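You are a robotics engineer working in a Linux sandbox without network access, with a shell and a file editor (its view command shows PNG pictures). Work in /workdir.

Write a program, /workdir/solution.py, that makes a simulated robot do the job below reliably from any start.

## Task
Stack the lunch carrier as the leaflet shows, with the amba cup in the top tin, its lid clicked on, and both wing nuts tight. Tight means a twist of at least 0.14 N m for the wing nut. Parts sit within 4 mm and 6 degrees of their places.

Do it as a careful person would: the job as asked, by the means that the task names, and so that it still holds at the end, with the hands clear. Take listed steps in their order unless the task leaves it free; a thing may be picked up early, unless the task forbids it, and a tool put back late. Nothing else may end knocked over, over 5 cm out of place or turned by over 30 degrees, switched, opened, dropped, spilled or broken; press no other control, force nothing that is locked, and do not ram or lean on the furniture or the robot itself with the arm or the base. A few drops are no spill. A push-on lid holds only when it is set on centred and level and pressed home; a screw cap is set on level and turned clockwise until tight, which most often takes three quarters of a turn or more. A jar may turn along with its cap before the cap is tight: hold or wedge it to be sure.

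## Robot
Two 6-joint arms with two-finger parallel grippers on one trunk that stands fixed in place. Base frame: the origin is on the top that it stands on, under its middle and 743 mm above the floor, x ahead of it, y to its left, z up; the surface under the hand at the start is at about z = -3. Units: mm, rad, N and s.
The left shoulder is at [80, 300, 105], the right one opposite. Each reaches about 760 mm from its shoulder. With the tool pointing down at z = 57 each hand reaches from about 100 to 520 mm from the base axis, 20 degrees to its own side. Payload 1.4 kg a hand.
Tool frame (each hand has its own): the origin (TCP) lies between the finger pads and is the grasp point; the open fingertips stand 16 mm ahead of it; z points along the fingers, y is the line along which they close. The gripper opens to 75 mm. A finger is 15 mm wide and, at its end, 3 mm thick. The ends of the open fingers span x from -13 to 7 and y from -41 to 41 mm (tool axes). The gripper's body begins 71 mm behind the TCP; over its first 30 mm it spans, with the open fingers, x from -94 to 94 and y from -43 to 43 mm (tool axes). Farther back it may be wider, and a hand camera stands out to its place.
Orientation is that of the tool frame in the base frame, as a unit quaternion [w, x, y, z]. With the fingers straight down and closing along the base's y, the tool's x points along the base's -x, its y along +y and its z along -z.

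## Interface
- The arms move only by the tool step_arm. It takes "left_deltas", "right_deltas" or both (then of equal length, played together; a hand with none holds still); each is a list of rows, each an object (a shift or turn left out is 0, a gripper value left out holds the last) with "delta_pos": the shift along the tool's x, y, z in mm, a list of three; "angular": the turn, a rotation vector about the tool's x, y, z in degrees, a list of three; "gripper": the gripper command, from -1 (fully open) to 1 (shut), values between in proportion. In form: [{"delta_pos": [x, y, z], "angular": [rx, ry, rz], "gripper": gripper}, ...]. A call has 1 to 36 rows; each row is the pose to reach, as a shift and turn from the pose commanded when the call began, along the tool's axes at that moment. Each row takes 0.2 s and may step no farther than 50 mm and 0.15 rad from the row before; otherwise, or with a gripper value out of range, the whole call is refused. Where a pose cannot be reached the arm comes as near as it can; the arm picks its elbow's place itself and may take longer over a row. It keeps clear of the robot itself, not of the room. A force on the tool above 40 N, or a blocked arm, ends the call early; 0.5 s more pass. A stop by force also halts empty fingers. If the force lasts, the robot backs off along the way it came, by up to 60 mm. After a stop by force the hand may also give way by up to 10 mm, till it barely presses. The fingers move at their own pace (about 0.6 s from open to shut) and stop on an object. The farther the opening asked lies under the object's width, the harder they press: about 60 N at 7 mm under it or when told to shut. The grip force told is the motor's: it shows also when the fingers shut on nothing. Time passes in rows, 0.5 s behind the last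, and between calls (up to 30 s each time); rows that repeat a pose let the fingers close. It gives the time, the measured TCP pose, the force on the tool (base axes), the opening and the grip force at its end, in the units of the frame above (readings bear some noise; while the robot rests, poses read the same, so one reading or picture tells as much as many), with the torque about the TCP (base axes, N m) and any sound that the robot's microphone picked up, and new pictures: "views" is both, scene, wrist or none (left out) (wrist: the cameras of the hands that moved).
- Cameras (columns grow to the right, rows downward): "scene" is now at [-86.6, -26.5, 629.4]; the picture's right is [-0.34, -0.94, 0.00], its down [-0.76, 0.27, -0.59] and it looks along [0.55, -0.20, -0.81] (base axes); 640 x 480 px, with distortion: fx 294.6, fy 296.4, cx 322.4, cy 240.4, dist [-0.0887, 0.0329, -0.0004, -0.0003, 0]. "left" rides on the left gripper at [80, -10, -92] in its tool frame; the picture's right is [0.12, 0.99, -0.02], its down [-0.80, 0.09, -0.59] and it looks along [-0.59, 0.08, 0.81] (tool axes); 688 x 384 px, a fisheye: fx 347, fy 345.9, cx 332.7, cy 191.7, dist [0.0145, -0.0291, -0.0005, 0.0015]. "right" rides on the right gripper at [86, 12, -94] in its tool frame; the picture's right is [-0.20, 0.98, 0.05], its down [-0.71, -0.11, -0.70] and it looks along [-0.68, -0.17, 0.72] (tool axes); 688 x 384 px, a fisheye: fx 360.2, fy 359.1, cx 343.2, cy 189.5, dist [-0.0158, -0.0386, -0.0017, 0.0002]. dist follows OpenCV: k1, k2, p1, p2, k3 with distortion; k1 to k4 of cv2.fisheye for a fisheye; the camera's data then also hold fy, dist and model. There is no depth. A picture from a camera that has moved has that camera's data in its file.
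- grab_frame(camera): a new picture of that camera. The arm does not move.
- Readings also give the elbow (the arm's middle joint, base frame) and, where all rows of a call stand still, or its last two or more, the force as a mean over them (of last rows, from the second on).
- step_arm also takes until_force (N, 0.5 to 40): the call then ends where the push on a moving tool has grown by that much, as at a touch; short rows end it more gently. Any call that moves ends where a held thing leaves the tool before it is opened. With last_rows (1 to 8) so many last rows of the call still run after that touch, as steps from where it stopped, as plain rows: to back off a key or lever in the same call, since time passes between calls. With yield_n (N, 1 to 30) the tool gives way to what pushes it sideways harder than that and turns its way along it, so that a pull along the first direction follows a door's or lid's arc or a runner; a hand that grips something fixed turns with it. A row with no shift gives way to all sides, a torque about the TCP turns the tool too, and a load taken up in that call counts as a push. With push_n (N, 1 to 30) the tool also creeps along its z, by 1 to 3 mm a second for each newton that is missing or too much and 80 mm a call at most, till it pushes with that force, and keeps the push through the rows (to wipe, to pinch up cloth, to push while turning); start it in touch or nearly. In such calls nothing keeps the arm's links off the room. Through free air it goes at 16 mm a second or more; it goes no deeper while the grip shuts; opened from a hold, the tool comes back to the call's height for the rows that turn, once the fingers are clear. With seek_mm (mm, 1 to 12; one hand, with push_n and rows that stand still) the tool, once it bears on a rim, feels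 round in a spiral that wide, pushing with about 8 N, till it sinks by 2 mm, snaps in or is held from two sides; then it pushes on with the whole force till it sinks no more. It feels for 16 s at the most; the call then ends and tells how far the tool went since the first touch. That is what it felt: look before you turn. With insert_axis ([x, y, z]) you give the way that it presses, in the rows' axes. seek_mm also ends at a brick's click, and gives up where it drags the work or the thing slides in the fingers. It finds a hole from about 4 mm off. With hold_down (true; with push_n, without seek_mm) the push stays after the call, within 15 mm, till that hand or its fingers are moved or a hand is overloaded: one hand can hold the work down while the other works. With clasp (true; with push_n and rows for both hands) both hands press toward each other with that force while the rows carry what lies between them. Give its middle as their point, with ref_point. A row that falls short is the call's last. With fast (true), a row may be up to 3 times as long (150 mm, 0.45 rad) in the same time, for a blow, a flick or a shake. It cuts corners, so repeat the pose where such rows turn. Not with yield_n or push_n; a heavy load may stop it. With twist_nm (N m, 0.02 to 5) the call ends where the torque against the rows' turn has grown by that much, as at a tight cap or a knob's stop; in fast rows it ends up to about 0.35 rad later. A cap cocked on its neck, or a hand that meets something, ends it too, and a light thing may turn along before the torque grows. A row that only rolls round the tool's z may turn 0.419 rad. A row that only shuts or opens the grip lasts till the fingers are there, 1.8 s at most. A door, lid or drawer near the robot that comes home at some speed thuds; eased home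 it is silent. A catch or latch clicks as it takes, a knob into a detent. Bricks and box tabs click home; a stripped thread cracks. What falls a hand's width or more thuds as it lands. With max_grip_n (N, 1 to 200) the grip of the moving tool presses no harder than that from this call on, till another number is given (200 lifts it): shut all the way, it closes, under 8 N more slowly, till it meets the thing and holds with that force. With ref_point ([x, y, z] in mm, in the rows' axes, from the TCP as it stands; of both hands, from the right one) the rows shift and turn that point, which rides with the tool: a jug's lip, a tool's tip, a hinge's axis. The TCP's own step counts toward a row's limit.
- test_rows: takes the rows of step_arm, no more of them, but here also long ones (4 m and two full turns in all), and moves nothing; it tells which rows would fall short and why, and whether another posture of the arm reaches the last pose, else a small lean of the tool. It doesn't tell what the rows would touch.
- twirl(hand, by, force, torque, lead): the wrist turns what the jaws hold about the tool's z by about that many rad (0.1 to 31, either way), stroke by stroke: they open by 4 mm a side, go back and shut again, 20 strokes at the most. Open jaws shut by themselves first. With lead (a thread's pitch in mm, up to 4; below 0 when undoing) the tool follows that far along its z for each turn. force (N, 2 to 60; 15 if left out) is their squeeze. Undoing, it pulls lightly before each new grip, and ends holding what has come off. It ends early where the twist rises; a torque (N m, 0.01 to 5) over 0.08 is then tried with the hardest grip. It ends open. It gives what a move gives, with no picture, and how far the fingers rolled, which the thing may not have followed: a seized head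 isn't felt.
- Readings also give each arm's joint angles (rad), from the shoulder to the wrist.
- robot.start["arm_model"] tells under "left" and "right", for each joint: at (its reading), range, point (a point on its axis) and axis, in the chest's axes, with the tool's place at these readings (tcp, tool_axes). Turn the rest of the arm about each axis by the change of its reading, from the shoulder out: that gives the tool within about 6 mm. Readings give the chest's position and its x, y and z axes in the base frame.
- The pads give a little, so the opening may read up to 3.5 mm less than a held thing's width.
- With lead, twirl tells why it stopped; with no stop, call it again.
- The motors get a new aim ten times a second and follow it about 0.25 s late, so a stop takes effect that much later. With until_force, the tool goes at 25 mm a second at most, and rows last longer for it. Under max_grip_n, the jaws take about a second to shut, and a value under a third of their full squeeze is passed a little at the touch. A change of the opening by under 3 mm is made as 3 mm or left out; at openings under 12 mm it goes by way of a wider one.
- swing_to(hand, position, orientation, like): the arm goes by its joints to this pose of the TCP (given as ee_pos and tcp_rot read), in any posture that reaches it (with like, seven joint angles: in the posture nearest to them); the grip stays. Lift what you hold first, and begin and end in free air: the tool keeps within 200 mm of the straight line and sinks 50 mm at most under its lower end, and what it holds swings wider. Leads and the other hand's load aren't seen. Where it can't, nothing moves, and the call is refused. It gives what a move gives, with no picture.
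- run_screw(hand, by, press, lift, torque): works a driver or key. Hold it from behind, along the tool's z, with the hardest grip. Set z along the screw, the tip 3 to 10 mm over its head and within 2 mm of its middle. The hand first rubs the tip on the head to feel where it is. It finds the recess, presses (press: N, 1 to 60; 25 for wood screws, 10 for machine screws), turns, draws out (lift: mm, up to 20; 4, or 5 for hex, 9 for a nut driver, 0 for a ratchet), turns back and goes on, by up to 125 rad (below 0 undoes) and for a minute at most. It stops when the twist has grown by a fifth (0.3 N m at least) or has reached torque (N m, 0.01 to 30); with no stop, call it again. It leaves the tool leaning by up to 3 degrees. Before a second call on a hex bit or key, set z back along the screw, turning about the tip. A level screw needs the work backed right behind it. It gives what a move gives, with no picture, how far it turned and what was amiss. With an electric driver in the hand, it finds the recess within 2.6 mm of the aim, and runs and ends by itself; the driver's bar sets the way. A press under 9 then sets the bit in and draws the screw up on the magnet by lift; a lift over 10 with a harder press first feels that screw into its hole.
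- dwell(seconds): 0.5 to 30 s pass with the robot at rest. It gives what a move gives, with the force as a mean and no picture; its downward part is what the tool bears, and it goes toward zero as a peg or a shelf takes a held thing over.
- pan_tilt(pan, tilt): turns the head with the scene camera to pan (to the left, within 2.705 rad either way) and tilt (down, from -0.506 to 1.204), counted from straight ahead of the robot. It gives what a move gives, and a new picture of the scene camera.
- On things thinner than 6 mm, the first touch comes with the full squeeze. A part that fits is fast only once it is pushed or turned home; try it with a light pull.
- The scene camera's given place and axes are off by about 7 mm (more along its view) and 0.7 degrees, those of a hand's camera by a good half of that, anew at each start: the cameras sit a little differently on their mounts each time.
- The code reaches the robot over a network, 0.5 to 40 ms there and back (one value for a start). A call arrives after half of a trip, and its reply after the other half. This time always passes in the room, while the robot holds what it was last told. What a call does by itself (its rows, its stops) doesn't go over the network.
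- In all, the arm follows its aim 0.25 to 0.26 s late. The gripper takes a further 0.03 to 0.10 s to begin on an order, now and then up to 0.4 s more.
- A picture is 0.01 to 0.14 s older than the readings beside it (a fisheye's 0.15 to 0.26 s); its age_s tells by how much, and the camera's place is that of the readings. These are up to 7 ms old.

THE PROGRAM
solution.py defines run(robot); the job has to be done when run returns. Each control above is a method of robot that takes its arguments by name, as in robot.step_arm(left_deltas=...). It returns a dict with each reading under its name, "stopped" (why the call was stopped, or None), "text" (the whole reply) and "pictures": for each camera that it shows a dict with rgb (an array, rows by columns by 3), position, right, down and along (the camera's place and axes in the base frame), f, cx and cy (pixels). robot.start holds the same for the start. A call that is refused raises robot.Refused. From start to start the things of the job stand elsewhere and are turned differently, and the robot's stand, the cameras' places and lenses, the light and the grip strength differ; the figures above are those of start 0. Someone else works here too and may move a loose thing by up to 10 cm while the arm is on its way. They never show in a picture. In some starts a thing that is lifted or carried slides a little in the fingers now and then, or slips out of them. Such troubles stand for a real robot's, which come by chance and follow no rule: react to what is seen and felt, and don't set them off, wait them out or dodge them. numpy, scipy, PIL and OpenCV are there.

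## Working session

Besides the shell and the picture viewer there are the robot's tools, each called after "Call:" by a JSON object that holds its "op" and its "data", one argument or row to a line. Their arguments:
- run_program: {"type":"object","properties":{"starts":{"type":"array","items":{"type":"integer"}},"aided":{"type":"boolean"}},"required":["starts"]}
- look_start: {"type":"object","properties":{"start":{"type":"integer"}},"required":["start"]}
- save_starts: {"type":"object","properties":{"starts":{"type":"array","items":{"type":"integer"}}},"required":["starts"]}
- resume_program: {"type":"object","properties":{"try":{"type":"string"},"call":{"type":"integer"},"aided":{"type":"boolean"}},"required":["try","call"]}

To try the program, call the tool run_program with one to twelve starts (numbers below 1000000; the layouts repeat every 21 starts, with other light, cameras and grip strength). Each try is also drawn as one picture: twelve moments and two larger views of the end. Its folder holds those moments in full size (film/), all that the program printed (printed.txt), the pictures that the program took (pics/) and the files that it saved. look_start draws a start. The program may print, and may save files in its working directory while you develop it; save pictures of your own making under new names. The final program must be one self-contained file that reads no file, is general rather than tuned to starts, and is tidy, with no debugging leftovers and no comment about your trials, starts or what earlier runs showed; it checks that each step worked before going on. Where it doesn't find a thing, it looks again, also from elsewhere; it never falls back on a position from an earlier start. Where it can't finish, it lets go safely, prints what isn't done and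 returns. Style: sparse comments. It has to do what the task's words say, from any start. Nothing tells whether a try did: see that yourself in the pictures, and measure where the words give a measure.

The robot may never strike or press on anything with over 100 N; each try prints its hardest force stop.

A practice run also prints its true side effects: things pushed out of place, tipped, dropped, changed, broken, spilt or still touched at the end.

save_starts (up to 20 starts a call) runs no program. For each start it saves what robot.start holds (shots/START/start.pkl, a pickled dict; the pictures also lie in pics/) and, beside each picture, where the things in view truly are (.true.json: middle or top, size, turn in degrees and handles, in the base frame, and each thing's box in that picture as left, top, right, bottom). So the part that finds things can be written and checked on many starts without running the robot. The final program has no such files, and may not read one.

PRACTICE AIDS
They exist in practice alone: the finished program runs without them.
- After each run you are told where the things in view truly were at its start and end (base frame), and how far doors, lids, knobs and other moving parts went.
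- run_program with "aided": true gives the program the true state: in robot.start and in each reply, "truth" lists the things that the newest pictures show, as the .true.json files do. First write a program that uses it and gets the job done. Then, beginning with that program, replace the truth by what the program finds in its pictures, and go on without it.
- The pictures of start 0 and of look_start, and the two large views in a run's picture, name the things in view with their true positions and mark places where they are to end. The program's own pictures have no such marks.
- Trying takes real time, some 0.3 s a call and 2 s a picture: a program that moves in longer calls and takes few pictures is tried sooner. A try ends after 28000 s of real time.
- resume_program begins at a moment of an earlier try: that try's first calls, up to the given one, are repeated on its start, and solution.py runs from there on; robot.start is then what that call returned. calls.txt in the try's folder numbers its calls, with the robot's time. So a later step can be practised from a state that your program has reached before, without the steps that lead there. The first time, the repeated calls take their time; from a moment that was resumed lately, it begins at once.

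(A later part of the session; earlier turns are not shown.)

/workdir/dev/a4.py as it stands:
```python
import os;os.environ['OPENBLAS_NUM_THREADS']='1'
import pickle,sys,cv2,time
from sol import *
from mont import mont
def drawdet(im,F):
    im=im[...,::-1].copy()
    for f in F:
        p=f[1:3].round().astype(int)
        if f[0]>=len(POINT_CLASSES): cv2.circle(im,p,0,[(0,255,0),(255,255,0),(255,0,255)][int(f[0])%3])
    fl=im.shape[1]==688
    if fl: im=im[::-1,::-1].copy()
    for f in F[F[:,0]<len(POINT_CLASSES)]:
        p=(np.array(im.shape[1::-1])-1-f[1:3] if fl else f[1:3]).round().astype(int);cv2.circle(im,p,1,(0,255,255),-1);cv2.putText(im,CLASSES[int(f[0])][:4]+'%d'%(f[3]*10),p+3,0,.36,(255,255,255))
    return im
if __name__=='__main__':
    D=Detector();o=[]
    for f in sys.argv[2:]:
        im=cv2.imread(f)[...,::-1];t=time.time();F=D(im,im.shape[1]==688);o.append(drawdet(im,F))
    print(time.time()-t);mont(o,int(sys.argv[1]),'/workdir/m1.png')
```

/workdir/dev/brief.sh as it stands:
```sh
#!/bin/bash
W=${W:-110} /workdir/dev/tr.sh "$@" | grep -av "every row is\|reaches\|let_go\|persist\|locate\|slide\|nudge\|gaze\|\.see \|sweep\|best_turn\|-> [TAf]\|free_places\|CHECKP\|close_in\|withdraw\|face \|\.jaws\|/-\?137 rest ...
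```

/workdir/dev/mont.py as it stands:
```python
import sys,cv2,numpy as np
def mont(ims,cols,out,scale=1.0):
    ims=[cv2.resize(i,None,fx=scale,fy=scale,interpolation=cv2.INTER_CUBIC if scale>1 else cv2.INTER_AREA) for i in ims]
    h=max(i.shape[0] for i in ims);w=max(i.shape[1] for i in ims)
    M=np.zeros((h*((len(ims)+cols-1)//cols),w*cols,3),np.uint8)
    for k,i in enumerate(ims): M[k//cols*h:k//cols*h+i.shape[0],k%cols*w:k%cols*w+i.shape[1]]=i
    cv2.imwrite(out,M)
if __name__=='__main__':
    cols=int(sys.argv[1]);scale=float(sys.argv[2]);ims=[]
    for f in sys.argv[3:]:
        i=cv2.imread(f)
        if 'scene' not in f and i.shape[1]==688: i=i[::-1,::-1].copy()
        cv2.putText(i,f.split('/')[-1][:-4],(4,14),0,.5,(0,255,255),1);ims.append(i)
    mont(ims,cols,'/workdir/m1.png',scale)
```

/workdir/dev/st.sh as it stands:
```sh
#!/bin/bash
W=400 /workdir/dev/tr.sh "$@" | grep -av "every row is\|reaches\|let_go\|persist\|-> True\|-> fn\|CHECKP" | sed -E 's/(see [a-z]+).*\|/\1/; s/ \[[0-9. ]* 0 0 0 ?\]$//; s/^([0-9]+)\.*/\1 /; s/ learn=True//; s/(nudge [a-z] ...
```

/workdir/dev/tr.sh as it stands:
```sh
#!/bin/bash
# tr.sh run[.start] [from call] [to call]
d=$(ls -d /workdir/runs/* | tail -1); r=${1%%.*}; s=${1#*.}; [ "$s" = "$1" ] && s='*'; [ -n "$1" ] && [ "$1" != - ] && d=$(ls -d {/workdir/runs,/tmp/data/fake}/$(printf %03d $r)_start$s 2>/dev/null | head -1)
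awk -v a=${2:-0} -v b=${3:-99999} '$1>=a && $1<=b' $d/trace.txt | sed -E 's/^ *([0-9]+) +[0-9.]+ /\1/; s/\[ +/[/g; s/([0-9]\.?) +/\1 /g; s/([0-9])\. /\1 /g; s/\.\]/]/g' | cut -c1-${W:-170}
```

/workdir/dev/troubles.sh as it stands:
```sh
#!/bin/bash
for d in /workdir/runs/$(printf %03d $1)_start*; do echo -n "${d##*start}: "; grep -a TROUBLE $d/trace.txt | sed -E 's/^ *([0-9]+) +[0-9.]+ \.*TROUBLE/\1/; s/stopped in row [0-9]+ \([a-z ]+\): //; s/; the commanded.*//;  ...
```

Call:
{"op": "run_program", "data": {
  "starts": [212,213,214,215,216,217,218,220,224,227,228,230],
  "aided": true
}}

```text
start 212: the program ran to its end; ended at 1266 s after 823 calls; force stops 0; side effects: none; picture: runs/038_start212/film.png
truly, at the start (base frame, mm): carrier frame middle [363.0, 53.0, 94.0], turned 138.0 degrees; red stew tin middle [666.0, 464.0, 13.0], turned -147.0 degrees; green dolma tin middle [371.0, 286.0, 13.0], turned 178.0 degrees; blue rice tin middle [353.0, -160.0, 13.0], turned -134.0 degrees; cream salad tin middle [543.0, 234.0, 13.0], turned -139.0 degrees; amba cup middle [263.0, 115.0, 4.0], turned -59.0 degrees; steel carrier lid middle [233.0, -93.0, 6.0], turned -77.0 degrees; carrier handle middle [411.0, 455.0, 16.0], turned -135.0 degrees; yellow cup lid middle [192.0, 51.0, -4.0], turned 117.0 degrees; wing nut middle [48.0, -71.0, -2.0], turned 77.0 degrees; wing nut middle [196.0, -190.0, -2.0], turned -59.0 degrees; peg block middle [281.0, -349.0, 2.0], turned -127.0 degrees; lunch carrier leaflet middle [579.0, -110.0, 127.0], turned -120.0 degrees
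truly, at the end (base frame, mm): carrier frame middle [359.0, 28.0, 94.0], turned 96.0 degrees; red stew tin middle [358.0, 27.0, 19.0], turned 96.0 degrees; green dolma tin middle [359.0, 28.0, 58.0], turned 97.0 degrees; blue rice tin middle [359.0, 29.0, 96.0], turned -84.0 degrees; cream salad tin middle [358.0, 27.0, 135.0], turned 97.0 degrees; steel carrier lid middle [359.0, 28.0, 165.0], turned -83.0 degrees; carrier handle middle [359.0, 27.0, 202.0], turned -84.0 degrees; wing nut middle [365.0, -35.0, 199.0], turned 85.0 degrees; wing nut middle [352.0, 90.0, 199.0], turned 100.0 degrees; peg block middle [281.0, -349.0, 2.0], turned -127.0 degrees
fr31 fr67 re161! gr229 bl294 cr351 cu407! ca497 li541 ha596 nu697 se820 fr823 calls 823 cpu 273 real 2113

start 213: the program ran to its end; ended at 1789 s after 1019 calls; force stops 0; side effects: none; picture: runs/038_start213/film.png
truly, at the start (base frame, mm): carrier frame middle [440.0, -236.0, 98.0], turned -106.0 degrees; red stew tin middle [460.0, -409.0, 13.0], turned 99.0 degrees; green dolma tin middle [384.0, -39.0, 13.0], turned -110.0 degrees; blue rice tin middle [472.0, 162.0, 13.0], turned 23.0 degrees; cream salad tin middle [138.0, 70.0, 13.0], turned -75.0 degrees; amba cup middle [347.0, -517.0, 4.0], turned 157.0 degrees; steel carrier lid middle [250.0, -122.0, 6.0], turned -96.0 degrees; carrier handle middle [244.0, -325.0, 16.0], turned 107.0 degrees; yellow cup lid middle [655.0, -697.0, -4.0], turned 33.0 degrees; wing nut middle [622.0, -646.0, -3.0], turned 176.0 degrees; wing nut middle [625.0, -437.0, -3.0], turned 27.0 degrees; peg block middle [504.0, -576.0, 12.0], turned -53.0 degrees
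truly, at the end (base frame, mm): carrier frame middle [315.0, 82.0, 98.0], turned -89.0 degrees; red stew tin middle [315.0, 81.0, 19.0], turned -89.0 degrees; green dolma tin middle [314.0, 81.0, 60.0], turned -89.0 degrees; blue rice tin middle [316.0, 81.0, 101.0], turned 92.0 degrees; cream salad tin middle [315.0, 81.0, 141.0], turned -89.0 degrees; amba cup middle [315.0, 83.0, 139.0], turned -89.0 degrees; yellow cup lid middle [338.0, 80.0, 146.0], turned 71.0 degrees
fr30 fr66 re143 gr217 bl283 cr344 cu388   File "/workdir/dev/sol.py", line 1333, in confirm
  File "/workdir/dev/h.py", line 56, in g
  File "/workdir/dev/sol.py", line 1326, in search
sol.Trouble: the cap is nowhere to be seen
calls 1019 cpu 299 real 2169

start 214: the program ran to its end; ended at 1058 s after 769 calls; force stops 0; side effects: tiffin nut0 is still touched; picture: runs/038_start214/film.png
truly, at the start (base frame, mm): carrier frame middle [243.0, 218.0, 98.0], turned -26.0 degrees; red stew tin middle [672.0, 532.0, 14.0], turned -119.0 degrees; green dolma tin middle [520.0, 343.0, 14.0], turned 128.0 degrees; blue rice tin middle [170.0, -13.0, 14.0], turned -148.0 degrees; cream salad tin middle [413.0, -9.0, 14.0], turned -107.0 degrees; amba cup middle [87.0, -165.0, 5.0], turned -62.0 degrees; steel carrier lid middle [401.0, 709.0, 6.0], turned 1.0 degrees; carrier handle middle [337.0, 514.0, 16.0], turned 99.0 degrees; yellow cup lid middle [284.0, -120.0, -4.0], turned -102.0 degrees; wing nut middle [334.0, -278.0, -2.0], turned 161.0 degrees; wing nut middle [255.0, -240.0, -2.0], turned 175.0 degrees; peg block middle [449.0, -218.0, 13.0], turned -151.0 degrees; lunch carrier leaflet middle [668.0, 152.0, 131.0], turned -108.0 degrees
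truly, at the end (base frame, mm): carrier frame middle [311.0, 82.0, 98.0], turned -83.0 degrees; red stew tin middle [311.0, 83.0, 20.0], turned -82.0 degrees; green dolma tin middle [311.0, 83.0, 60.0], turned 98.0 degrees; blue rice tin middle [311.0, 82.0, 100.0], turned -82.0 degrees; cream salad tin middle [311.0, 82.0, 141.0], turned -82.0 degrees; steel carrier lid middle [310.0, 81.0, 171.0], turned -96.0 degrees; carrier handle middle [311.0, 83.0, 210.0], turned 97.0 degrees; wing nut middle [306.0, 146.0, 218.0], turned 96.0 degrees; wing nut middle [319.0, 18.0, 207.0], turned 139.0 degrees; lunch carrier leaflet middle [668.0, 152.0, 131.0], turned -108.0 degrees; peg block middle [449.0, -218.0, 13.0], turned -151.0 degrees
fr30 fr65 re169 gr247 bl308 cr364 cu409 ca492 li540 ha589 nu671   File "/workdir/dev/sol.py", line 1840, in stack
  File "/workdir/dev/h.py", line 56, in g
  File "/workdir/dev/sol.py", line 1814, in insert
TypeError: collecting.<locals>.more() got an unexpected keyword argument 'anew'
calls 769 cpu 223 real 1798

start 215: the program ran to its end; ended at 1176 s after 813 calls; force stops 0; side effects: none; picture: runs/038_start215/film.png
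truly, at the start (base frame, mm): carrier frame middle [409.0, 74.0, 101.0], turned 157.0 degrees; red stew tin middle [209.0, 331.0, 16.0], turned -90.0 degrees; green dolma tin middle [404.0, -112.0, 16.0], turned 85.0 degrees; blue rice tin middle [212.0, 165.0, 16.0], turned 27.0 degrees; cream salad tin middle [384.0, 457.0, 16.0], turned -68.0 degrees; amba cup middle [546.0, -292.0, 7.0], turned 160.0 degrees; steel carrier lid middle [450.0, 240.0, 8.0], turned -126.0 degrees; carrier handle middle [546.0, 439.0, 19.0], turned -155.0 degrees; yellow cup lid middle [377.0, -378.0, -2.0], turned -106.0 degrees; wing nut middle [281.0, -230.0, 0.0], turned 149.0 degrees; wing nut middle [546.0, -192.0, 0.0], turned 106.0 degrees; peg block middle [478.0, -265.0, 15.0], turned -113.0 degrees; lunch carrier leaflet middle [626.0, 66.0, 126.0], turned -87.0 degrees
truly, at the end (base frame, mm): carrier frame middle [315.0, 5.0, 101.0], turned 93.0 degrees; red stew tin middle [316.0, 4.0, 22.0], turned 93.0 degrees; green dolma tin middle [315.0, 6.0, 63.0], turned 93.0 degrees; blue rice tin middle [316.0, 4.0, 103.0], turned -87.0 degrees; cream salad tin middle [315.0, 4.0, 144.0], turned -87.0 degrees; steel carrier lid middle [313.0, 4.0, 175.0], turned -167.0 degrees; carrier handle middle [316.0, 4.0, 214.0], turned 93.0 degrees; wing nut middle [318.0, -61.0, 211.0], turned 124.0 degrees; wing nut middle [312.0, 70.0, 211.0], turned 105.0 degrees; peg block middle [478.0, -265.0, 15.0], turned -113.0 degrees
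fr30 fr66 re150 gr226 bl298! cr355 cu401 ca482 li542 ha601 nu719 se810 fr813 calls 813 cpu 236 real 1972

start 216: the program ran to its end; ended at 1166 s after 758 calls; force stops 0; side effects: none; picture: runs/038_start216/film.png
truly, at the start (base frame, mm): carrier frame middle [284.0, 301.0, 94.0], turned 162.0 degrees; red stew tin middle [419.0, 96.0, 12.0], turned -89.0 degrees; green dolma tin middle [183.0, 516.0, 12.0], turned -126.0 degrees; blue rice tin middle [421.0, 759.0, 12.0], turned -166.0 degrees; cream salad tin middle [408.0, 503.0, 12.0], turned -103.0 degrees; amba cup middle [101.0, -155.0, 3.0], turned 60.0 degrees; steel carrier lid middle [169.0, 713.0, 5.0], turned 174.0 degrees; carrier handle middle [145.0, 65.0, 14.0], turned 166.0 degrees; yellow cup lid middle [289.0, -226.0, -5.0], turned -63.0 degrees; wing nut middle [356.0, -45.0, -3.0], turned -118.0 degrees; wing nut middle [422.0, -182.0, -3.0], turned 79.0 degrees; lunch carrier leaflet middle [630.0, 357.0, 120.0], turned -88.0 degrees; peg block middle [474.0, -73.0, 11.0], turned -63.0 degrees
truly, at the end (base frame, mm): carrier frame middle [271.0, -20.0, 94.0], turned 94.0 degrees; red stew tin middle [272.0, -21.0, 18.0], turned -85.0 degrees; green dolma tin middle [272.0, -20.0, 57.0], turned 94.0 degrees; blue rice tin middle [271.0, -21.0, 97.0], turned 93.0 degrees; cream salad tin middle [271.0, -19.0, 136.0], turned 94.0 degrees; steel carrier lid middle [271.0, -19.0, 166.0], turned -66.0 degrees; carrier handle middle [271.0, -19.0, 204.0], turned 94.0 degrees; wing nut middle [276.0, -84.0, 202.0], turned -177.0 degrees; wing nut middle [267.0, 43.0, 202.0], turned 106.0 degrees; myrtle sprig middle [321.0, -746.0, 98.0], turned -91.0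 degrees; red candle middle [171.0, -742.0, 48.0], turned -91.0 degrees; myrtle sprig middle [319.0, -830.0, 98.0], turned -91.0 degrees; red candle middle [170.0, -799.0, 48.0], turned -91.0 degrees; candle block middle [319.0, -830.0, 16.0], turned -91.0 degrees; lunch carrier leaflet middle [630.0, 357.0, 120.0], turned -88.0 degrees; candle block middle [169.0, -828.0, 6.0], turned -91.0 degrees
fr30 fr106 re182 gr250 bl316 cr380 cu422 ca492 li537 ha591 nu675 se755 fr758 calls 758 cpu 264 real 1959

start 217: the program ran to its end; ended at 1485 s after 948 calls; force stops 0; side effects: none; picture: runs/038_start217/film.png
truly, at the start (base frame, mm): carrier frame middle [239.0, 311.0, 105.0], turned 67.0 degrees; red stew tin middle [358.0, 150.0, 20.0], turned -56.0 degrees; green dolma tin middle [2.0, 449.0, 20.0], turned 161.0 degrees; blue rice tin middle [-19.0, 650.0, 20.0], turned 64.0 degrees; cream salad tin middle [286.0, 557.0, 20.0], turned -65.0 degrees; amba cup middle [137.0, -65.0, 10.0], turned -21.0 degrees; steel carrier lid middle [67.0, 143.0, 12.0], turned -79.0 degrees; carrier handle middle [175.0, 791.0, 22.0], turned 124.0 degrees; yellow cup lid middle [260.0, -189.0, 2.0], turned 158.0 degrees; wing nut middle [268.0, 169.0, 3.0], turned 19.0 degrees; wing nut middle [276.0, -11.0, 3.0], turned 64.0 degrees; lunch carrier leaflet middle [547.0, 337.0, 134.0], turned -80.0 degrees; peg block middle [398.0, -93.0, 19.0], turned -55.0 degrees; myrtle sprig middle [445.0, -702.0, 92.0], turned -79.0 degrees
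truly, at the end (base frame, mm): carrier frame middle [275.0, 58.0, 105.0], turned 83.0 degrees; red stew tin middle [276.0, 57.0, 25.0], turned -98.0 degrees; green dolma tin middle [276.0, 57.0, 67.0], turned -97.0 degrees; blue rice tin middle [276.0, 57.0, 108.0], turned -97.0 degrees; cream salad tin middle [275.0, 57.0, 149.0], turned -97.0 degrees; steel carrier lid middle [277.0, 58.0, 181.0], turned -163.0 degrees; carrier handle middle [275.0, 57.0, 221.0], turned 83.0 degrees; wing nut middle [267.0, -9.0, 218.0], turned 83.0 degrees; wing nut middle [284.0, 124.0, 218.0], turned 164.0 degrees; myrtle sprig middle [445.0, -702.0, 92.0], turned -79.0 degrees; red candle middle [298.0, -729.0, 49.0], turned -79.0 degrees; lunch carrier leaflet middle [547.0, 337.0, 134.0], turned -80.0 degrees; red candle middle [308.0, -779.0, 49.0], turned -79.0 degrees; myrtle sprig middle [460.0, -775.0, 92.0], turned -79.0 degrees; candle block middle [313.0, -805.0, 11.0], turned -79.0 degrees; yellow candle middle [318.0, -830.0, 49.0], turned -79.0 degrees
fr31 fr242! re322 gr392 bl457 cr526 cu568 ca640 li694 ha750 nu829 se945 fr948 calls 948 cpu 438 real 2497

start 218: the program ran to its end; ended at 357 s after 286 calls; force stops 0; side effects: tiffin rice is still touched; picture: runs/038_start218/film.png
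truly, at the start (base frame, mm): carrier frame middle [299.0, 106.0, 104.0], turned 175.0 degrees; red stew tin middle [536.0, 420.0, 17.0], turned -177.0 degrees; green dolma tin middle [321.0, 482.0, 17.0], turned 10.0 degrees; blue rice tin middle [211.0, -155.0, 17.0], turned -29.0 degrees; cream salad tin middle [413.0, 240.0, 17.0], turned -78.0 degrees; amba cup middle [95.0, 139.0, 8.0], turned -54.0 degrees; steel carrier lid middle [240.0, 290.0, 9.0], turned -140.0 degrees; carrier handle middle [207.0, -457.0, 20.0], turned -118.0 degrees; yellow cup lid middle [584.0, -271.0, -1.0], turned -20.0 degrees; wing nut middle [594.0, -274.0, 10.0], turned -80.0 degrees; wing nut middle [324.0, -255.0, 1.0], turned -158.0 degrees; peg block middle [355.0, -363.0, 16.0], turned -109.0 degrees; lunch carrier leaflet middle [610.0, 55.0, 134.0], turned -93.0 degrees
truly, at the end (base frame, mm): carrier frame middle [319.0, 28.0, 104.0], turned 96.0 degrees; red stew tin middle [319.0, 27.0, 23.0], turned 97.0 degrees; green dolma tin middle [320.0, 27.0, 65.0], turned -84.0 degrees; blue rice tin middle [320.0, 28.0, 213.0], turned -82.0 degrees; cream salad tin middle [413.0, 240.0, 17.0], turned -78.0 degrees; amba cup middle [95.0, 139.0, 8.0], turned -54.0 degrees; steel carrier lid middle [240.0, 290.0, 9.0], turned -140.0 degrees; carrier handle middle [207.0, -457.0, 20.0], turned -118.0 degrees; yellow cup lid middle [584.0, -271.0, -1.0], turned -20.0 degrees; wing nut middle [594.0, -274.0, 10.0], turned -80.0 degrees; wing nut middle [324.0, -255.0, 1.0], turned -158.0 degrees; lunch carrier leaflet middle [610.0, 55.0, 134.0], turned -93.0 degrees
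fr30 fr67 re144 gr216   File "/workdir/dev/sol.py", line 1840, in stack
  File "/workdir/dev/h.py", line 56, in g
  File "/workdir/dev/sol.py", line 1814, in insert
TypeError: collecting.<locals>.more() got an unexpected keyword argument 'anew'
calls 286 cpu 71 real 610

start 220: the program ran to its end; ended at 3552 s after 2192 calls; force stops 0; side effects: none; picture: runs/038_start220/film.png
truly, at the start (base frame, mm): carrier frame middle [248.0, 143.0, 104.0], turned 61.0 degrees; red stew tin middle [203.0, 373.0, 21.0], turned -82.0 degrees; green dolma tin middle [379.0, 405.0, 21.0], turned -101.0 degrees; blue rice tin middle [396.0, -18.0, 21.0], turned 130.0 degrees; cream salad tin middle [123.0, -59.0, 21.0], turned -87.0 degrees; amba cup middle [295.0, -200.0, 12.0], turned 105.0 degrees; steel carrier lid middle [30.0, 512.0, 13.0], turned -2.0 degrees; carrier handle middle [311.0, 597.0, 23.0], turned -57.0 degrees; yellow cup lid middle [378.0, -329.0, 3.0], turned -159.0 degrees; wing nut middle [300.0, -261.0, 5.0], turned -38.0 degrees; wing nut middle [425.0, -118.0, 5.0], turned -176.0 degrees; peg block middle [429.0, -181.0, 9.0], turned -37.0 degrees; lunch carrier leaflet middle [572.0, 226.0, 142.0], turned -89.0 degrees
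truly, at the end (base frame, mm): carrier frame middle [276.0, 82.0, 104.0], turned 90.0 degrees; red stew tin middle [203.0, 373.0, 21.0], turned -82.0 degrees; green dolma tin middle [379.0, 405.0, 21.0], turned -101.0 degrees; blue rice tin middle [396.0, -18.0, 21.0], turned 130.0 degrees; cream salad tin middle [123.0, -59.0, 21.0], turned -87.0 degrees; amba cup middle [295.0, -200.0, 12.0], turned 105.0 degrees; steel carrier lid middle [30.0, 512.0, 13.0], turned -2.0 degrees; carrier handle middle [311.0, 597.0, 23.0], turned -57.0 degrees; yellow cup lid middle [378.0, -329.0, 3.0], turned -159.0 degrees; wing nut middle [300.0, -261.0, 5.0], turned -38.0 degrees; wing nut middle [425.0, -118.0, 5.0], turned -176.0 degrees; myrtle sprig middle [345.0, -852.0, 107.0], turned -87.0 degrees; peg block middle [429.0, -181.0, 9.0], turned -37.0 degrees; lunch carrier leaflet middle [572.0, 226.0, 142.0], turned -89.0 degrees; red candle middle [196.0, -861.0, 54.0], turned -87.0 degrees
fr30   File "/workdir/dev/sol.py", line 2033, in persist
  File "/workdir/dev/h.py", line 56, in g
  File "/workdir/dev/sol.py", line 1685, in place_frame
sol.Trouble: the frame finds no place
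calls 2192 cpu 1094 real 4805

start 224: the program ran to its end; ended at 1220 s after 814 calls; force stops 0; side effects: none; picture: runs/038_start224/film.png
truly, at the start (base frame, mm): carrier frame middle [257.0, 142.0, 103.0], turned 9.0 degrees; red stew tin middle [197.0, -30.0, 20.0], turned -162.0 degrees; green dolma tin middle [238.0, 342.0, 20.0], turned 136.0 degrees; blue rice tin middle [461.0, 62.0, 20.0], turned 152.0 degrees; cream salad tin middle [633.0, 530.0, 20.0], turned 62.0 degrees; amba cup middle [449.0, -54.0, 11.0], turned -116.0 degrees; steel carrier lid middle [511.0, 259.0, 13.0], turned -88.0 degrees; carrier handle middle [392.0, 617.0, 23.0], turned 13.0 degrees; yellow cup lid middle [269.0, -151.0, 3.0], turned -19.0 degrees; wing nut middle [284.0, -315.0, 5.0], turned -125.0 degrees; wing nut middle [273.0, -172.0, 14.0], turned -78.0 degrees; peg block middle [348.0, -266.0, 9.0], turned -45.0 degrees; lunch carrier leaflet middle [680.0, 66.0, 135.0], turned -98.0 degrees
truly, at the end (base frame, mm): carrier frame middle [324.0, 52.0, 103.0], turned -81.0 degrees; red stew tin middle [324.0, 52.0, 26.0], turned -81.0 degrees; green dolma tin middle [323.0, 52.0, 66.0], turned 99.0 degrees; blue rice tin middle [324.0, 53.0, 106.0], turned 99.0 degrees; cream salad tin middle [325.0, 51.0, 145.0], turned -81.0 degrees; steel carrier lid middle [325.0, 52.0, 176.0], turned -125.0 degrees; carrier handle middle [324.0, 52.0, 214.0], turned -80.0 degrees; wing nut middle [313.0, 115.0, 210.0], turned -174.0 degrees; wing nut middle [334.0, -12.0, 210.0], turned 130.0 degrees; peg block middle [348.0, -266.0, 9.0], turned -45.0 degrees; myrtle sprig middle [185.0, -878.0, 103.0], turned -101.0 degrees
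fr30 fr65 re139 gr206 bl272 cr333 cu389 ca512 li556 ha616 nu704 se811 fr814 calls 814 cpu 273 real 2086

start 227: the program ran to its end; ended at 702 s after 544 calls; force stops 0; side effects: tiffin cup lid is still touched; picture: runs/038_start227/film.png
truly, at the start (base frame, mm): carrier frame middle [412.0, -134.0, 103.0], turned -5.0 degrees; red stew tin middle [392.0, 98.0, 19.0], turned -28.0 degrees; green dolma tin middle [195.0, -8.0, 19.0], turned -98.0 degrees; blue rice tin middle [455.0, 280.0, 19.0], turned 76.0 degrees; cream salad tin middle [455.0, -333.0, 19.0], turned -126.0 degrees; amba cup middle [307.0, -595.0, 10.0], turned -158.0 degrees; steel carrier lid middle [271.0, 203.0, 12.0], turned -107.0 degrees; carrier handle middle [238.0, -362.0, 22.0], turned 62.0 degrees; yellow cup lid middle [674.0, -505.0, 2.0], turned -111.0 degrees; wing nut middle [384.0, -618.0, 4.0], turned -74.0 degrees; wing nut middle [406.0, -549.0, 4.0], turned -129.0 degrees; peg block middle [472.0, -475.0, 8.0], turned -37.0 degrees; lunch carrier leaflet middle [663.0, -197.0, 121.0], turned -90.0 degrees
truly, at the end (base frame, mm): carrier frame middle [333.0, -44.0, 103.0], turned 91.0 degrees; red stew tin middle [334.0, -43.0, 25.0], turned -89.0 degrees; green dolma tin middle [334.0, -44.0, 65.0], turned -89.0 degrees; blue rice tin middle [333.0, -44.0, 105.0], turned 90.0 degrees; cream salad tin middle [333.0, -44.0, 145.0], turned -90.0 degrees; amba cup middle [334.0, -44.0, 143.0], turned 46.0 degrees; steel carrier lid middle [271.0, 203.0, 12.0], turned -107.0 degrees; carrier handle middle [238.0, -362.0, 22.0], turned 62.0 degrees; yellow cup lid middle [354.0, -58.0, 168.0], turned -119.0 degrees; wing nut middle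 [384.0, -618.0, 4.0], turned -74.0 degrees; wing nut middle [406.0, -549.0, 4.0], turned -129.0 degrees; lunch carrier leaflet middle [663.0, -197.0, 121.0], turned -90.0 degrees
fr30 fr66 re163 gr240 bl329! cr392 cu462!   File "/workdir/dev/sol.py", line 1840, in stack
  File "/workdir/dev/h.py", line 56, in g
  File "/workdir/dev/sol.py", line 1814, in insert
TypeError: collecting.<locals>.more() got an unexpected keyword argument 'anew'
calls 544 cpu 127 real 1159

start 228: the program ran to its end; ended at 1398 s after 991 calls; force stops 0; side effects: none; picture: runs/038_start228/film.png
truly, at the start (base frame, mm): carrier frame middle [379.0, -228.0, 112.0], turned -107.0 degrees; red stew tin middle [441.0, 173.0, 23.0], turned -149.0 degrees; green dolma tin middle [415.0, -15.0, 23.0], turned -32.0 degrees; blue rice tin middle [131.0, 121.0, 23.0], turned 107.0 degrees; cream salad tin middle [192.0, -61.0, 23.0], turned 132.0 degrees; amba cup middle [154.0, -652.0, 13.0], turned -72.0 degrees; steel carrier lid middle [203.0, -498.0, 15.0], turned 169.0 degrees; carrier handle middle [414.0, -480.0, 26.0], turned 104.0 degrees; yellow cup lid middle [298.0, -619.0, 4.0], turned 39.0 degrees; wing nut middle [544.0, -589.0, 6.0], turned -69.0 degrees; wing nut middle [505.0, -666.0, 6.0], turned 79.0 degrees; peg block middle [425.0, -653.0, 22.0], turned -106.0 degrees
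truly, at the end (base frame, mm): carrier frame middle [272.0, 64.0, 112.0], turned -90.0 degrees; red stew tin middle [272.0, 64.0, 29.0], turned -90.0 degrees; green dolma tin middle [272.0, 63.0, 72.0], turned -89.0 degrees; blue rice tin middle [273.0, 63.0, 115.0], turned 91.0 degrees; cream salad tin middle [271.0, 63.0, 158.0], turned 91.0 degrees; steel carrier lid middle [270.0, 65.0, 191.0], turned -4.0 degrees; carrier handle middle [272.0, 65.0, 232.0], turned 91.0 degrees; wing nut middle [272.0, -6.0, 227.0], turned -36.0 degrees; wing nut middle [272.0, 133.0, 227.0], turned 91.0 degrees; peg block middle [425.0, -653.0, 22.0], turned -106.0 degrees
fr30 fr66 re168! gr237 bl304 cr386! cu434 ca510 li557 ha638! nu853!! se988 fr991 calls 991 cpu 279 real 2193

start 230: the program ran to its end; ended at 1423 s after 912 calls; force stops 0; side effects: none; picture: runs/038_start230/film.png
truly, at the start (base frame, mm): carrier frame middle [297.0, 29.0, 103.0], turned -166.0 degrees; red stew tin middle [174.0, -153.0, 21.0], turned -90.0 degrees; green dolma tin middle [263.0, 227.0, 21.0], turned -123.0 degrees; blue rice tin middle [455.0, -236.0, 21.0], turned -138.0 degrees; cream salad tin middle [497.0, 347.0, 21.0], turned 8.0 degrees; amba cup middle [176.0, -343.0, 12.0], turned 80.0 degrees; steel carrier lid middle [458.0, 149.0, 13.0], turned 57.0 degrees; carrier handle middle [223.0, 397.0, 23.0], turned 27.0 degrees; yellow cup lid middle [550.0, -351.0, 3.0], turned -74.0 degrees; wing nut middle [301.0, -312.0, 5.0], turned 34.0 degrees; wing nut middle [405.0, -95.0, 5.0], turned 82.0 degrees; peg block middle [442.0, -371.0, 20.0], turned -103.0 degrees; lunch carrier leaflet middle [656.0, -24.0, 121.0], turned -89.0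 degrees
truly, at the end (base frame, mm): carrier frame middle [317.0, 24.0, 103.0], turned -93.0 degrees; red stew tin middle [317.0, 24.0, 26.0], turned -92.0 degrees; green dolma tin middle [317.0, 23.0, 66.0], turned -93.0 degrees; blue rice tin middle [317.0, 25.0, 105.0], turned -93.0 degrees; cream salad tin middle [317.0, 23.0, 145.0], turned -93.0 degrees; steel carrier lid middle [315.0, 24.0, 175.0], turned 44.0 degrees; carrier handle middle [316.0, 24.0, 213.0], turned -92.0 degrees; wing nut middle [314.0, -40.0, 209.0], turned 121.0 degrees; wing nut middle [320.0, 88.0, 209.0], turned 92.0 degrees; peg block middle [441.0, -372.0, 20.0], turned -103.0 degrees
fr30 fr66 re139 gr230! bl296 cr358 cu428 ca499 li546 ha605 nu694 se909! fr912 calls 912 cpu 280 real 2205
```

```bash
cd /workdir/dev; sed -i 's/def more(s,name,hand,target):/def more(s,name,hand,target,**k):/; s/return study(s,name,hand,target)/return study(s,name,hand,target,**k)/' e8.py; ls /tmp/data/logs | tr '\n' ' '; ps aux | grep -c '[j]anitor'
(nohup nice python3 label.py 038.212 038.213 038.214 038.216 038.217 038.218 038.224 038.227 038.228 038.230 > /tmp/data/label38.log 2>&1; DIR=held nohup nice python3 label.py 038.215 >> /tmp/data/label38.log 2>&1) >/dev/null 2>&1 &
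./troubles.sh 38; ./brief.sh 38.220 30 140
```

```text
018_start4.pkl 019_start4.pkl 038_start212.pkl 038_start213.pkl 038_start214.pkl 038_start215.pkl 038_start216.pkl 038_start217.pkl 038_start218.pkl 038_start220.pkl 038_start224.pkl 038_start227.pkl 038_start228.pkl 038_start230.pkl 1
212: 71 red is not to be seen;356 cup moved;
213: 485 cap does not sit in its place;525 no place to look from;534 no place to look from;562 cap is nowhere to be seen;604 no place to look from;622 no place to look from;641 cap is nowhere to be seen;679 no place to look from;
214: 
215: 231 blue moved;
216: 
217: 52 held thing left tool;209 no free way for left arm;209 no free way for left arm;209 no free way for left arm;209 no free way for left arm;209 no free way for left arm;643 arm would meet robot;781 no free way for left arm;
218: 
220: 292 frame finds no place;563 frame finds no place;829 frame finds no place;1104 frame finds no place;1377 frame finds no place;1655 frame finds no place;1926 frame finds no place;2192 frame finds no place;
224: 
227: 256 held thing left tool;398 cup moved;
228: 87 held thing left tool;320 held thing left tool;576 held thing left tool;707 held thing left tool;735 fingers missed nut;971 no place to look from;
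230: 157 held thing left tool;734 no place to look from;746 no place to look from;771 second nut is nowhere to be seen;803 no place to look from;
30 DONE finding the parts [([248.0, 143.0, 104.0], 61.0, 0)] [([248.0, 143.0, 104.0], 61.0, 0)];31 place_frame;31 shift frame;31 pick frame left T[64 -3 125]/-88;33 travel left T[178 105 144]/153 39.3;45  -> 4.9;49 lower frame left T[270 80 -4]/-90;49 travel left T[265 16 145]/179;58 leave frame left;58 release frame left table;60  -> 35;62 JUMP cup [290.6 -195.9];64 shift frame;64 pick frame right T[-63 -4 82]/-74;65 travel right T[225 129 95]/-164 39.3;79  -> 5.2;83 lower frame right T[270 80 -4]/-90;83 travel right T[263 141 142]/-161;92 leave frame right;92 release frame right table;94  -> 35.1;98 shift frame;98 pick frame right T[-63 -4 82]/-74;99 travel right T[231 131 95]/-166 39.3;111  -> 5.2;115 lower frame right T[270 80 -4]/-90;115 travel right T[269 143 103]/-165;124 leave frame right;124 release frame right table;126  -> 35.2;130 shift frame;130 pick frame right T[-63 -4 82]/-74;131 travel right T[231 133 95]/-167 39.3;
```

```bash
cd /workdir/dev; ./brief.sh 38.213 388 440; ./st.sh 38.213 436 490
```

```text
388 sits cup;388 DONE fitting the cup [([313.0, 82.0, 139.0], -90.0, 0)] [([315.0, 82.0, 98.0], -89.0, 0)];389 confirm cap;389 inspect [654.7 -699.9 -9.5] 200;390 go_and_see right [654.7 -699.9 -9.5] 200 (0.75,1.45);390 travel right T[602 -675 64]/71 75;392 close_cup;392 stack cap;392 clear_cap;392 fetch_away second nut;393 confirm second nut;393 inspect [621 -657.3 -0.2] 200;393 go_and_see right [621 -657.3 -0.2] 200 (0.75,1.45);393 travel right T[585 -634 78]/75 75;395 stage second nut;395 drag second nut;396  -> 0.9;396 travel right T[628 -646 30]/77;409 confirm second nut;409 inspect [539 -664.7 -3.2] 200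;409 go_and_see right [539 -664.7 -3.2] 200 (0.75,1.45);409 travel right T[492 -648 71]/77 75;411 take cap;411 stage cap;411 drag cap;412  -> 0;412 travel right T[679 -706 28]/49;423 confirm cap;423 inspect [585.1 -674.9 -9.7] 200;423 go_and_see right [585.1 -674.9 -9.7] 200 (0.75,1.45);423 travel right T[550 -638 65]/50 75;425 go_and_see right [588.6 -675.9 -9.7] 141 (0.786,0.936) ();425 travel right T[556 -682 55]/79 75;427 go_and_see right [588.6 -675.9 -9.7] 167 (1.09,1.24) ([51.2 -94.7 -130.2]);427 travel right T[561 -660 68]/-108 75;429 go_and_see right [588.6 -675.9 -9.7] 178 (0.723,0.873) ([51.2 -94.7 -130.2],[111.1 44.6 -138.9]);429 travel right T[589 -644 84]/19 75;432 pick cap right T[8 -0 15]/0;433 travel right T[541 -663 42]/152 65.5;
437 see R frame[-0.7 -1.2 -0.8 0.6] cap[-1.1 -3.4 -0.8 0 ];437 slide R T[574 -672 14]/158;439 see R frame[-0.7 -1.2 -0.8 0.6] cap[-0.4 -3.9 -0.7 0 ];439 close_in R fn (right);439 slide R T[584 -674 6]/156 5;441 see R frame[-0.7 -1.2 -0.8 0.6] cap[-0.6 -3.8 -0.8 0 ];441 nudge R [-3 1.7 -6.3 0 0 0 ];443 see R frame[-0.7 -1.2 -0.8 0.6] cap[-0.6 -3.8 -0.8 0 ];443 jaws R 0 max_grip_n=20;444  -> 46.5;445 see R frame[-0.7 -1.2 -0.8 0.6] cap[-0.2 -3.5 -1.1 0 ];445 withdraw R [0 0 1] 40;445 slide R T[584 -674 46]/156;447 see R frame[-0.7 -1.2 -0.8 0.6] cap[-0.3 -4.8 -1.5 0 ];447  -> R;447 face [312 80.4 146.2];447 gaze 0.338 0.879;448 see scene frame[-0.7 -1.2 -0.8 0.6] cap[0.2 -5.1 -1.9 0 ];448 insert cap R;448 present cap R;448 best_turn cap R T[312 80 146]/177 A(24, 4, 4) (0,2.91,25.8);448  -> T[0 0 0]/14;448 travel R T[305 79 188]/-167;451 see scene frame[-0.6 -1.2 -0.8 0.5] cap[1.4 -1.5 2.5 0 ];452 see R frame[-0.5 -1.6 -0.8 0.8] cap[-2.2 -1.3 -0.7 0 ];452 watch R [312.3 80.1 161 ] A(2, 4, 4) (0.929,1.08) ();452 go_and_see L [312.3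 80.1 161 ] 150 (0.929,1.08) ([131.6 14.4 -5.3]) A(3, 6);452 travel L T[354 209 235]/-68 75;454 see L frame[-0.9 -1.4 -0.8 0.8] cap[-1.5 -1.6 -1.1 0 ];454 study cap R fn;454 watch R [312.3 80.1 161 ] A(4, 4, 4) (0.8,1.2) ();454 go_and_see L [312.3 80.1 161 ] 150 (0.8,1.2) ([131.6 14.4 -5.3]) A(5, 6);454 travel L T[213 208 192]/-165 75;456 see L frame[-2.1 -3 -0.7 -1.9] cap[-2.9 -0.9 -6.6 0 ];457 see R frame[-0.4 -2 -0.8 0.5] cap[-10 -3 -3.3 0 ];457 slide R T[317 80 190]/-172 mm=6;458 slide R T[317 80 186]/-172 mm=6;459 slide R T[317 80 182]/-172 mm=6;460 engage cap R fn 0;460 align cap R fn;461 see R frame[-0.6 -1.9 -0.7 0.5] cap[-14.3 -1.9 -1.8 0 ];462 see L frame[-0.6 -1.7 -0.7 0.3] cap[-13.9 -1.6 -1.9 0 ];462 nudge R [3 -1.4 -3.5 -0 -0 -0 ];464 see R frame[-0.7 -1.6 -0.7 0.3] cap[-16.4 -0.9 -1.4 0 ];465 see L frame[-0.7 -1.4 -0.7 0.2] cap[-15.7 -0.7 -1.6 0 ];465 nudge R [1.6 -0.8 3.1 0 0 -0 ];467 see R frame[-0.7 -1.3 -0.7 0.2] cap[-16.8 0 -1.4 0 ];468 see L frame[-0.6 -1.2 -0.7 0.1] cap[-16.6 0.1 -1.4 0 ];468 nudge R [1.6 -0.4 -1 0 0 -0 ];470 see R frame[-0.6 -1.2 -0.7 0.2] cap[-17.8 -0.3 -1.4 0 ];471 see L frame[-0.6 -1.1 -0.7 0.1] cap[-18.4 -0.2 -0.5 0 ];471 nudge R [1.4 0 -1.9 -0 0 -0 ];473 see R frame[-0.6 -1.1 -0.7 0.1] cap[-18.5 -0.1 -1.2 0 ];474 see L frame[-0.6 -1 -0.7 0.1] cap[-17.9 -0.1 -1.4 0 ];474 slide R T[325 79 165]/-177 mm=3;475 entered cap R fn 2.5;476 see R frame[-0.4 -1.3 -0.6 0.1] cap[-17.7 0.1 -0.4 0 ];477 see L frame[-0.3 -1.2 -0.6 -0 ] cap[-16.6 0.1 -0.5 0 ];477  -> False;477 feel_round cap R T[313 81 145]/-168 2.8;478 entered cap R fn 2.5;479 see R frame[-0.9 -0.7 -0.6 0.1] cap[-18.9 1.1 -0.9 0 ];480 see L frame[-0.8 -0.9 -0.6 0 ] cap[-18.7 0.9 -0.9 0 ];480 release cap R cup;481 jaws R 61.5;482  -> 61.4;482 withdraw R [0 0 1];482 slide R T[324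 79 210]/179;484 see R frame[-0.4 0.3 -0.6 -0.7] cap[-25.1 2.7 8.8 0 ];485 see L frame[-0.8 -0.5 -0.5 -0.5] cap[-27.1 2.7 10.2 0 ];485 sits cap;485  -> False;485 TROUBLE the cap does not sit in its place;485 recover;485 travel L T[250 480 230]/-137 rest=1;486 travel R T[250 -480 230]/137 rest=1;487 sweep;487 gaze -1.15 0.95;488 see scene frame[-0.9 -0.9 -0.6 -0.3] cap[-27.2 2.1 10.1 0 ];488 gaze -0.4 0.95;489 see scene frame[-0.8 -1.1 -0.6 -0.2] cap[-27.3 1.9 10.2 0 ];489 gaze 0.4 0.95;490 see scene frame[-0.9 -1 -0.6 -0.1] cap[-27.4 2.1 10.2 0 ];490 gaze 1.15 0.95;
```

```bash
cd /workdir/dev; cat view.py | cut -c1-260; python3 view.py 038.213 3 d 439 443 447 452 454 456 457 461 462
```

```text
"""view.py RUN COLS MODE(m model,d detections,- none; z = zoom on centre) calls..."""
from logs import *
from mont import mont
from a4 import drawdet
Z=shots(sys.argv[1]);mode=sys.argv[3];D=Detector();o=[]
want=[]
for a in sys.argv[4:]:
    if ':' in a: a=[int(x) for x in a.split(':')];want+=[s for s in Z if a[0]<=s['n']<=a[1]][::a[2] if len(a)>2 else 1]
    else: want+=[min(Z,key=lambda s:abs(s['n']-int(a)))]
for s in want:
    p=dec(s['pic']);im=p['rgb'].copy();L=Lens(p);fl=s['cam']!='scene';V=inv(s['camera']);z=2 if 'z' in mode else 1
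    im=drawdet(im,D(im,fl) if 'd' in mode else np.zeros((0,5)));im=cv2.resize(im,None,fx=z,fy=z,interpolation=cv2.INTER_CUBIC)
    im=(255*(im/255)**.75).astype(np.uint8)
    def px(P):
        u=L.pixel(P);return (((L.size-1-u if fl else u)+.5)*z-.5)
    if 'm' in mode:
        for n,T in s['poses'].items():
            if n in SIDE: g=s['reply'][n+'_finger_gap'];M=np.array([(1,k*(g/2+1.3),15.5) for k in(1,-1)]);lines=[]
            else: M=np.array([q for _,q in PARTS[n].marks])*s['scale'];lines=PARTS[n].lines
            P=apply(V@T,M)
            for u in px(P[L.shows(P)]): cv2.circle(im,(u*16).astype(int),32,(0,0,255),1,cv2.LINE_AA,4)
            for _,l in lines:
                P=apply(V@T,l[::2]*s['scale'])
                for u in px(P[L.shows(P)]): cv2.circle(im,(u*16).astype(int),6,(0,255,0),-1,cv2.LINE_AA,4)
    if z>1:
        H,W=p['rgb'].shape[:2];c=np.array([W,H]);foc=os.environ.get('F');foc=foc or next((n for n,q in s['parent'].items() if q in SIDE),s['cam'] if fl else None)
        if foc in s['poses']: c=px(apply(V@s['poses'][foc],[0,0,10.]))
        x,y=np.clip(c-[W/2,H/2],0,[W,H]).astype(int);im=im[y:y+H,x:x+W]
        if 'c' in mode: im=im[:,(W-344)//2:(W+344)//2]
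    im=np.ascontiguousarray(im);cv2.putText(im,'%d %s'%(s['n'],s['cam']),(4,16),0,.55,(0,255,255));o.append(im)
mont(o,int(sys.argv[2]),'/workdir/m1.png')
```

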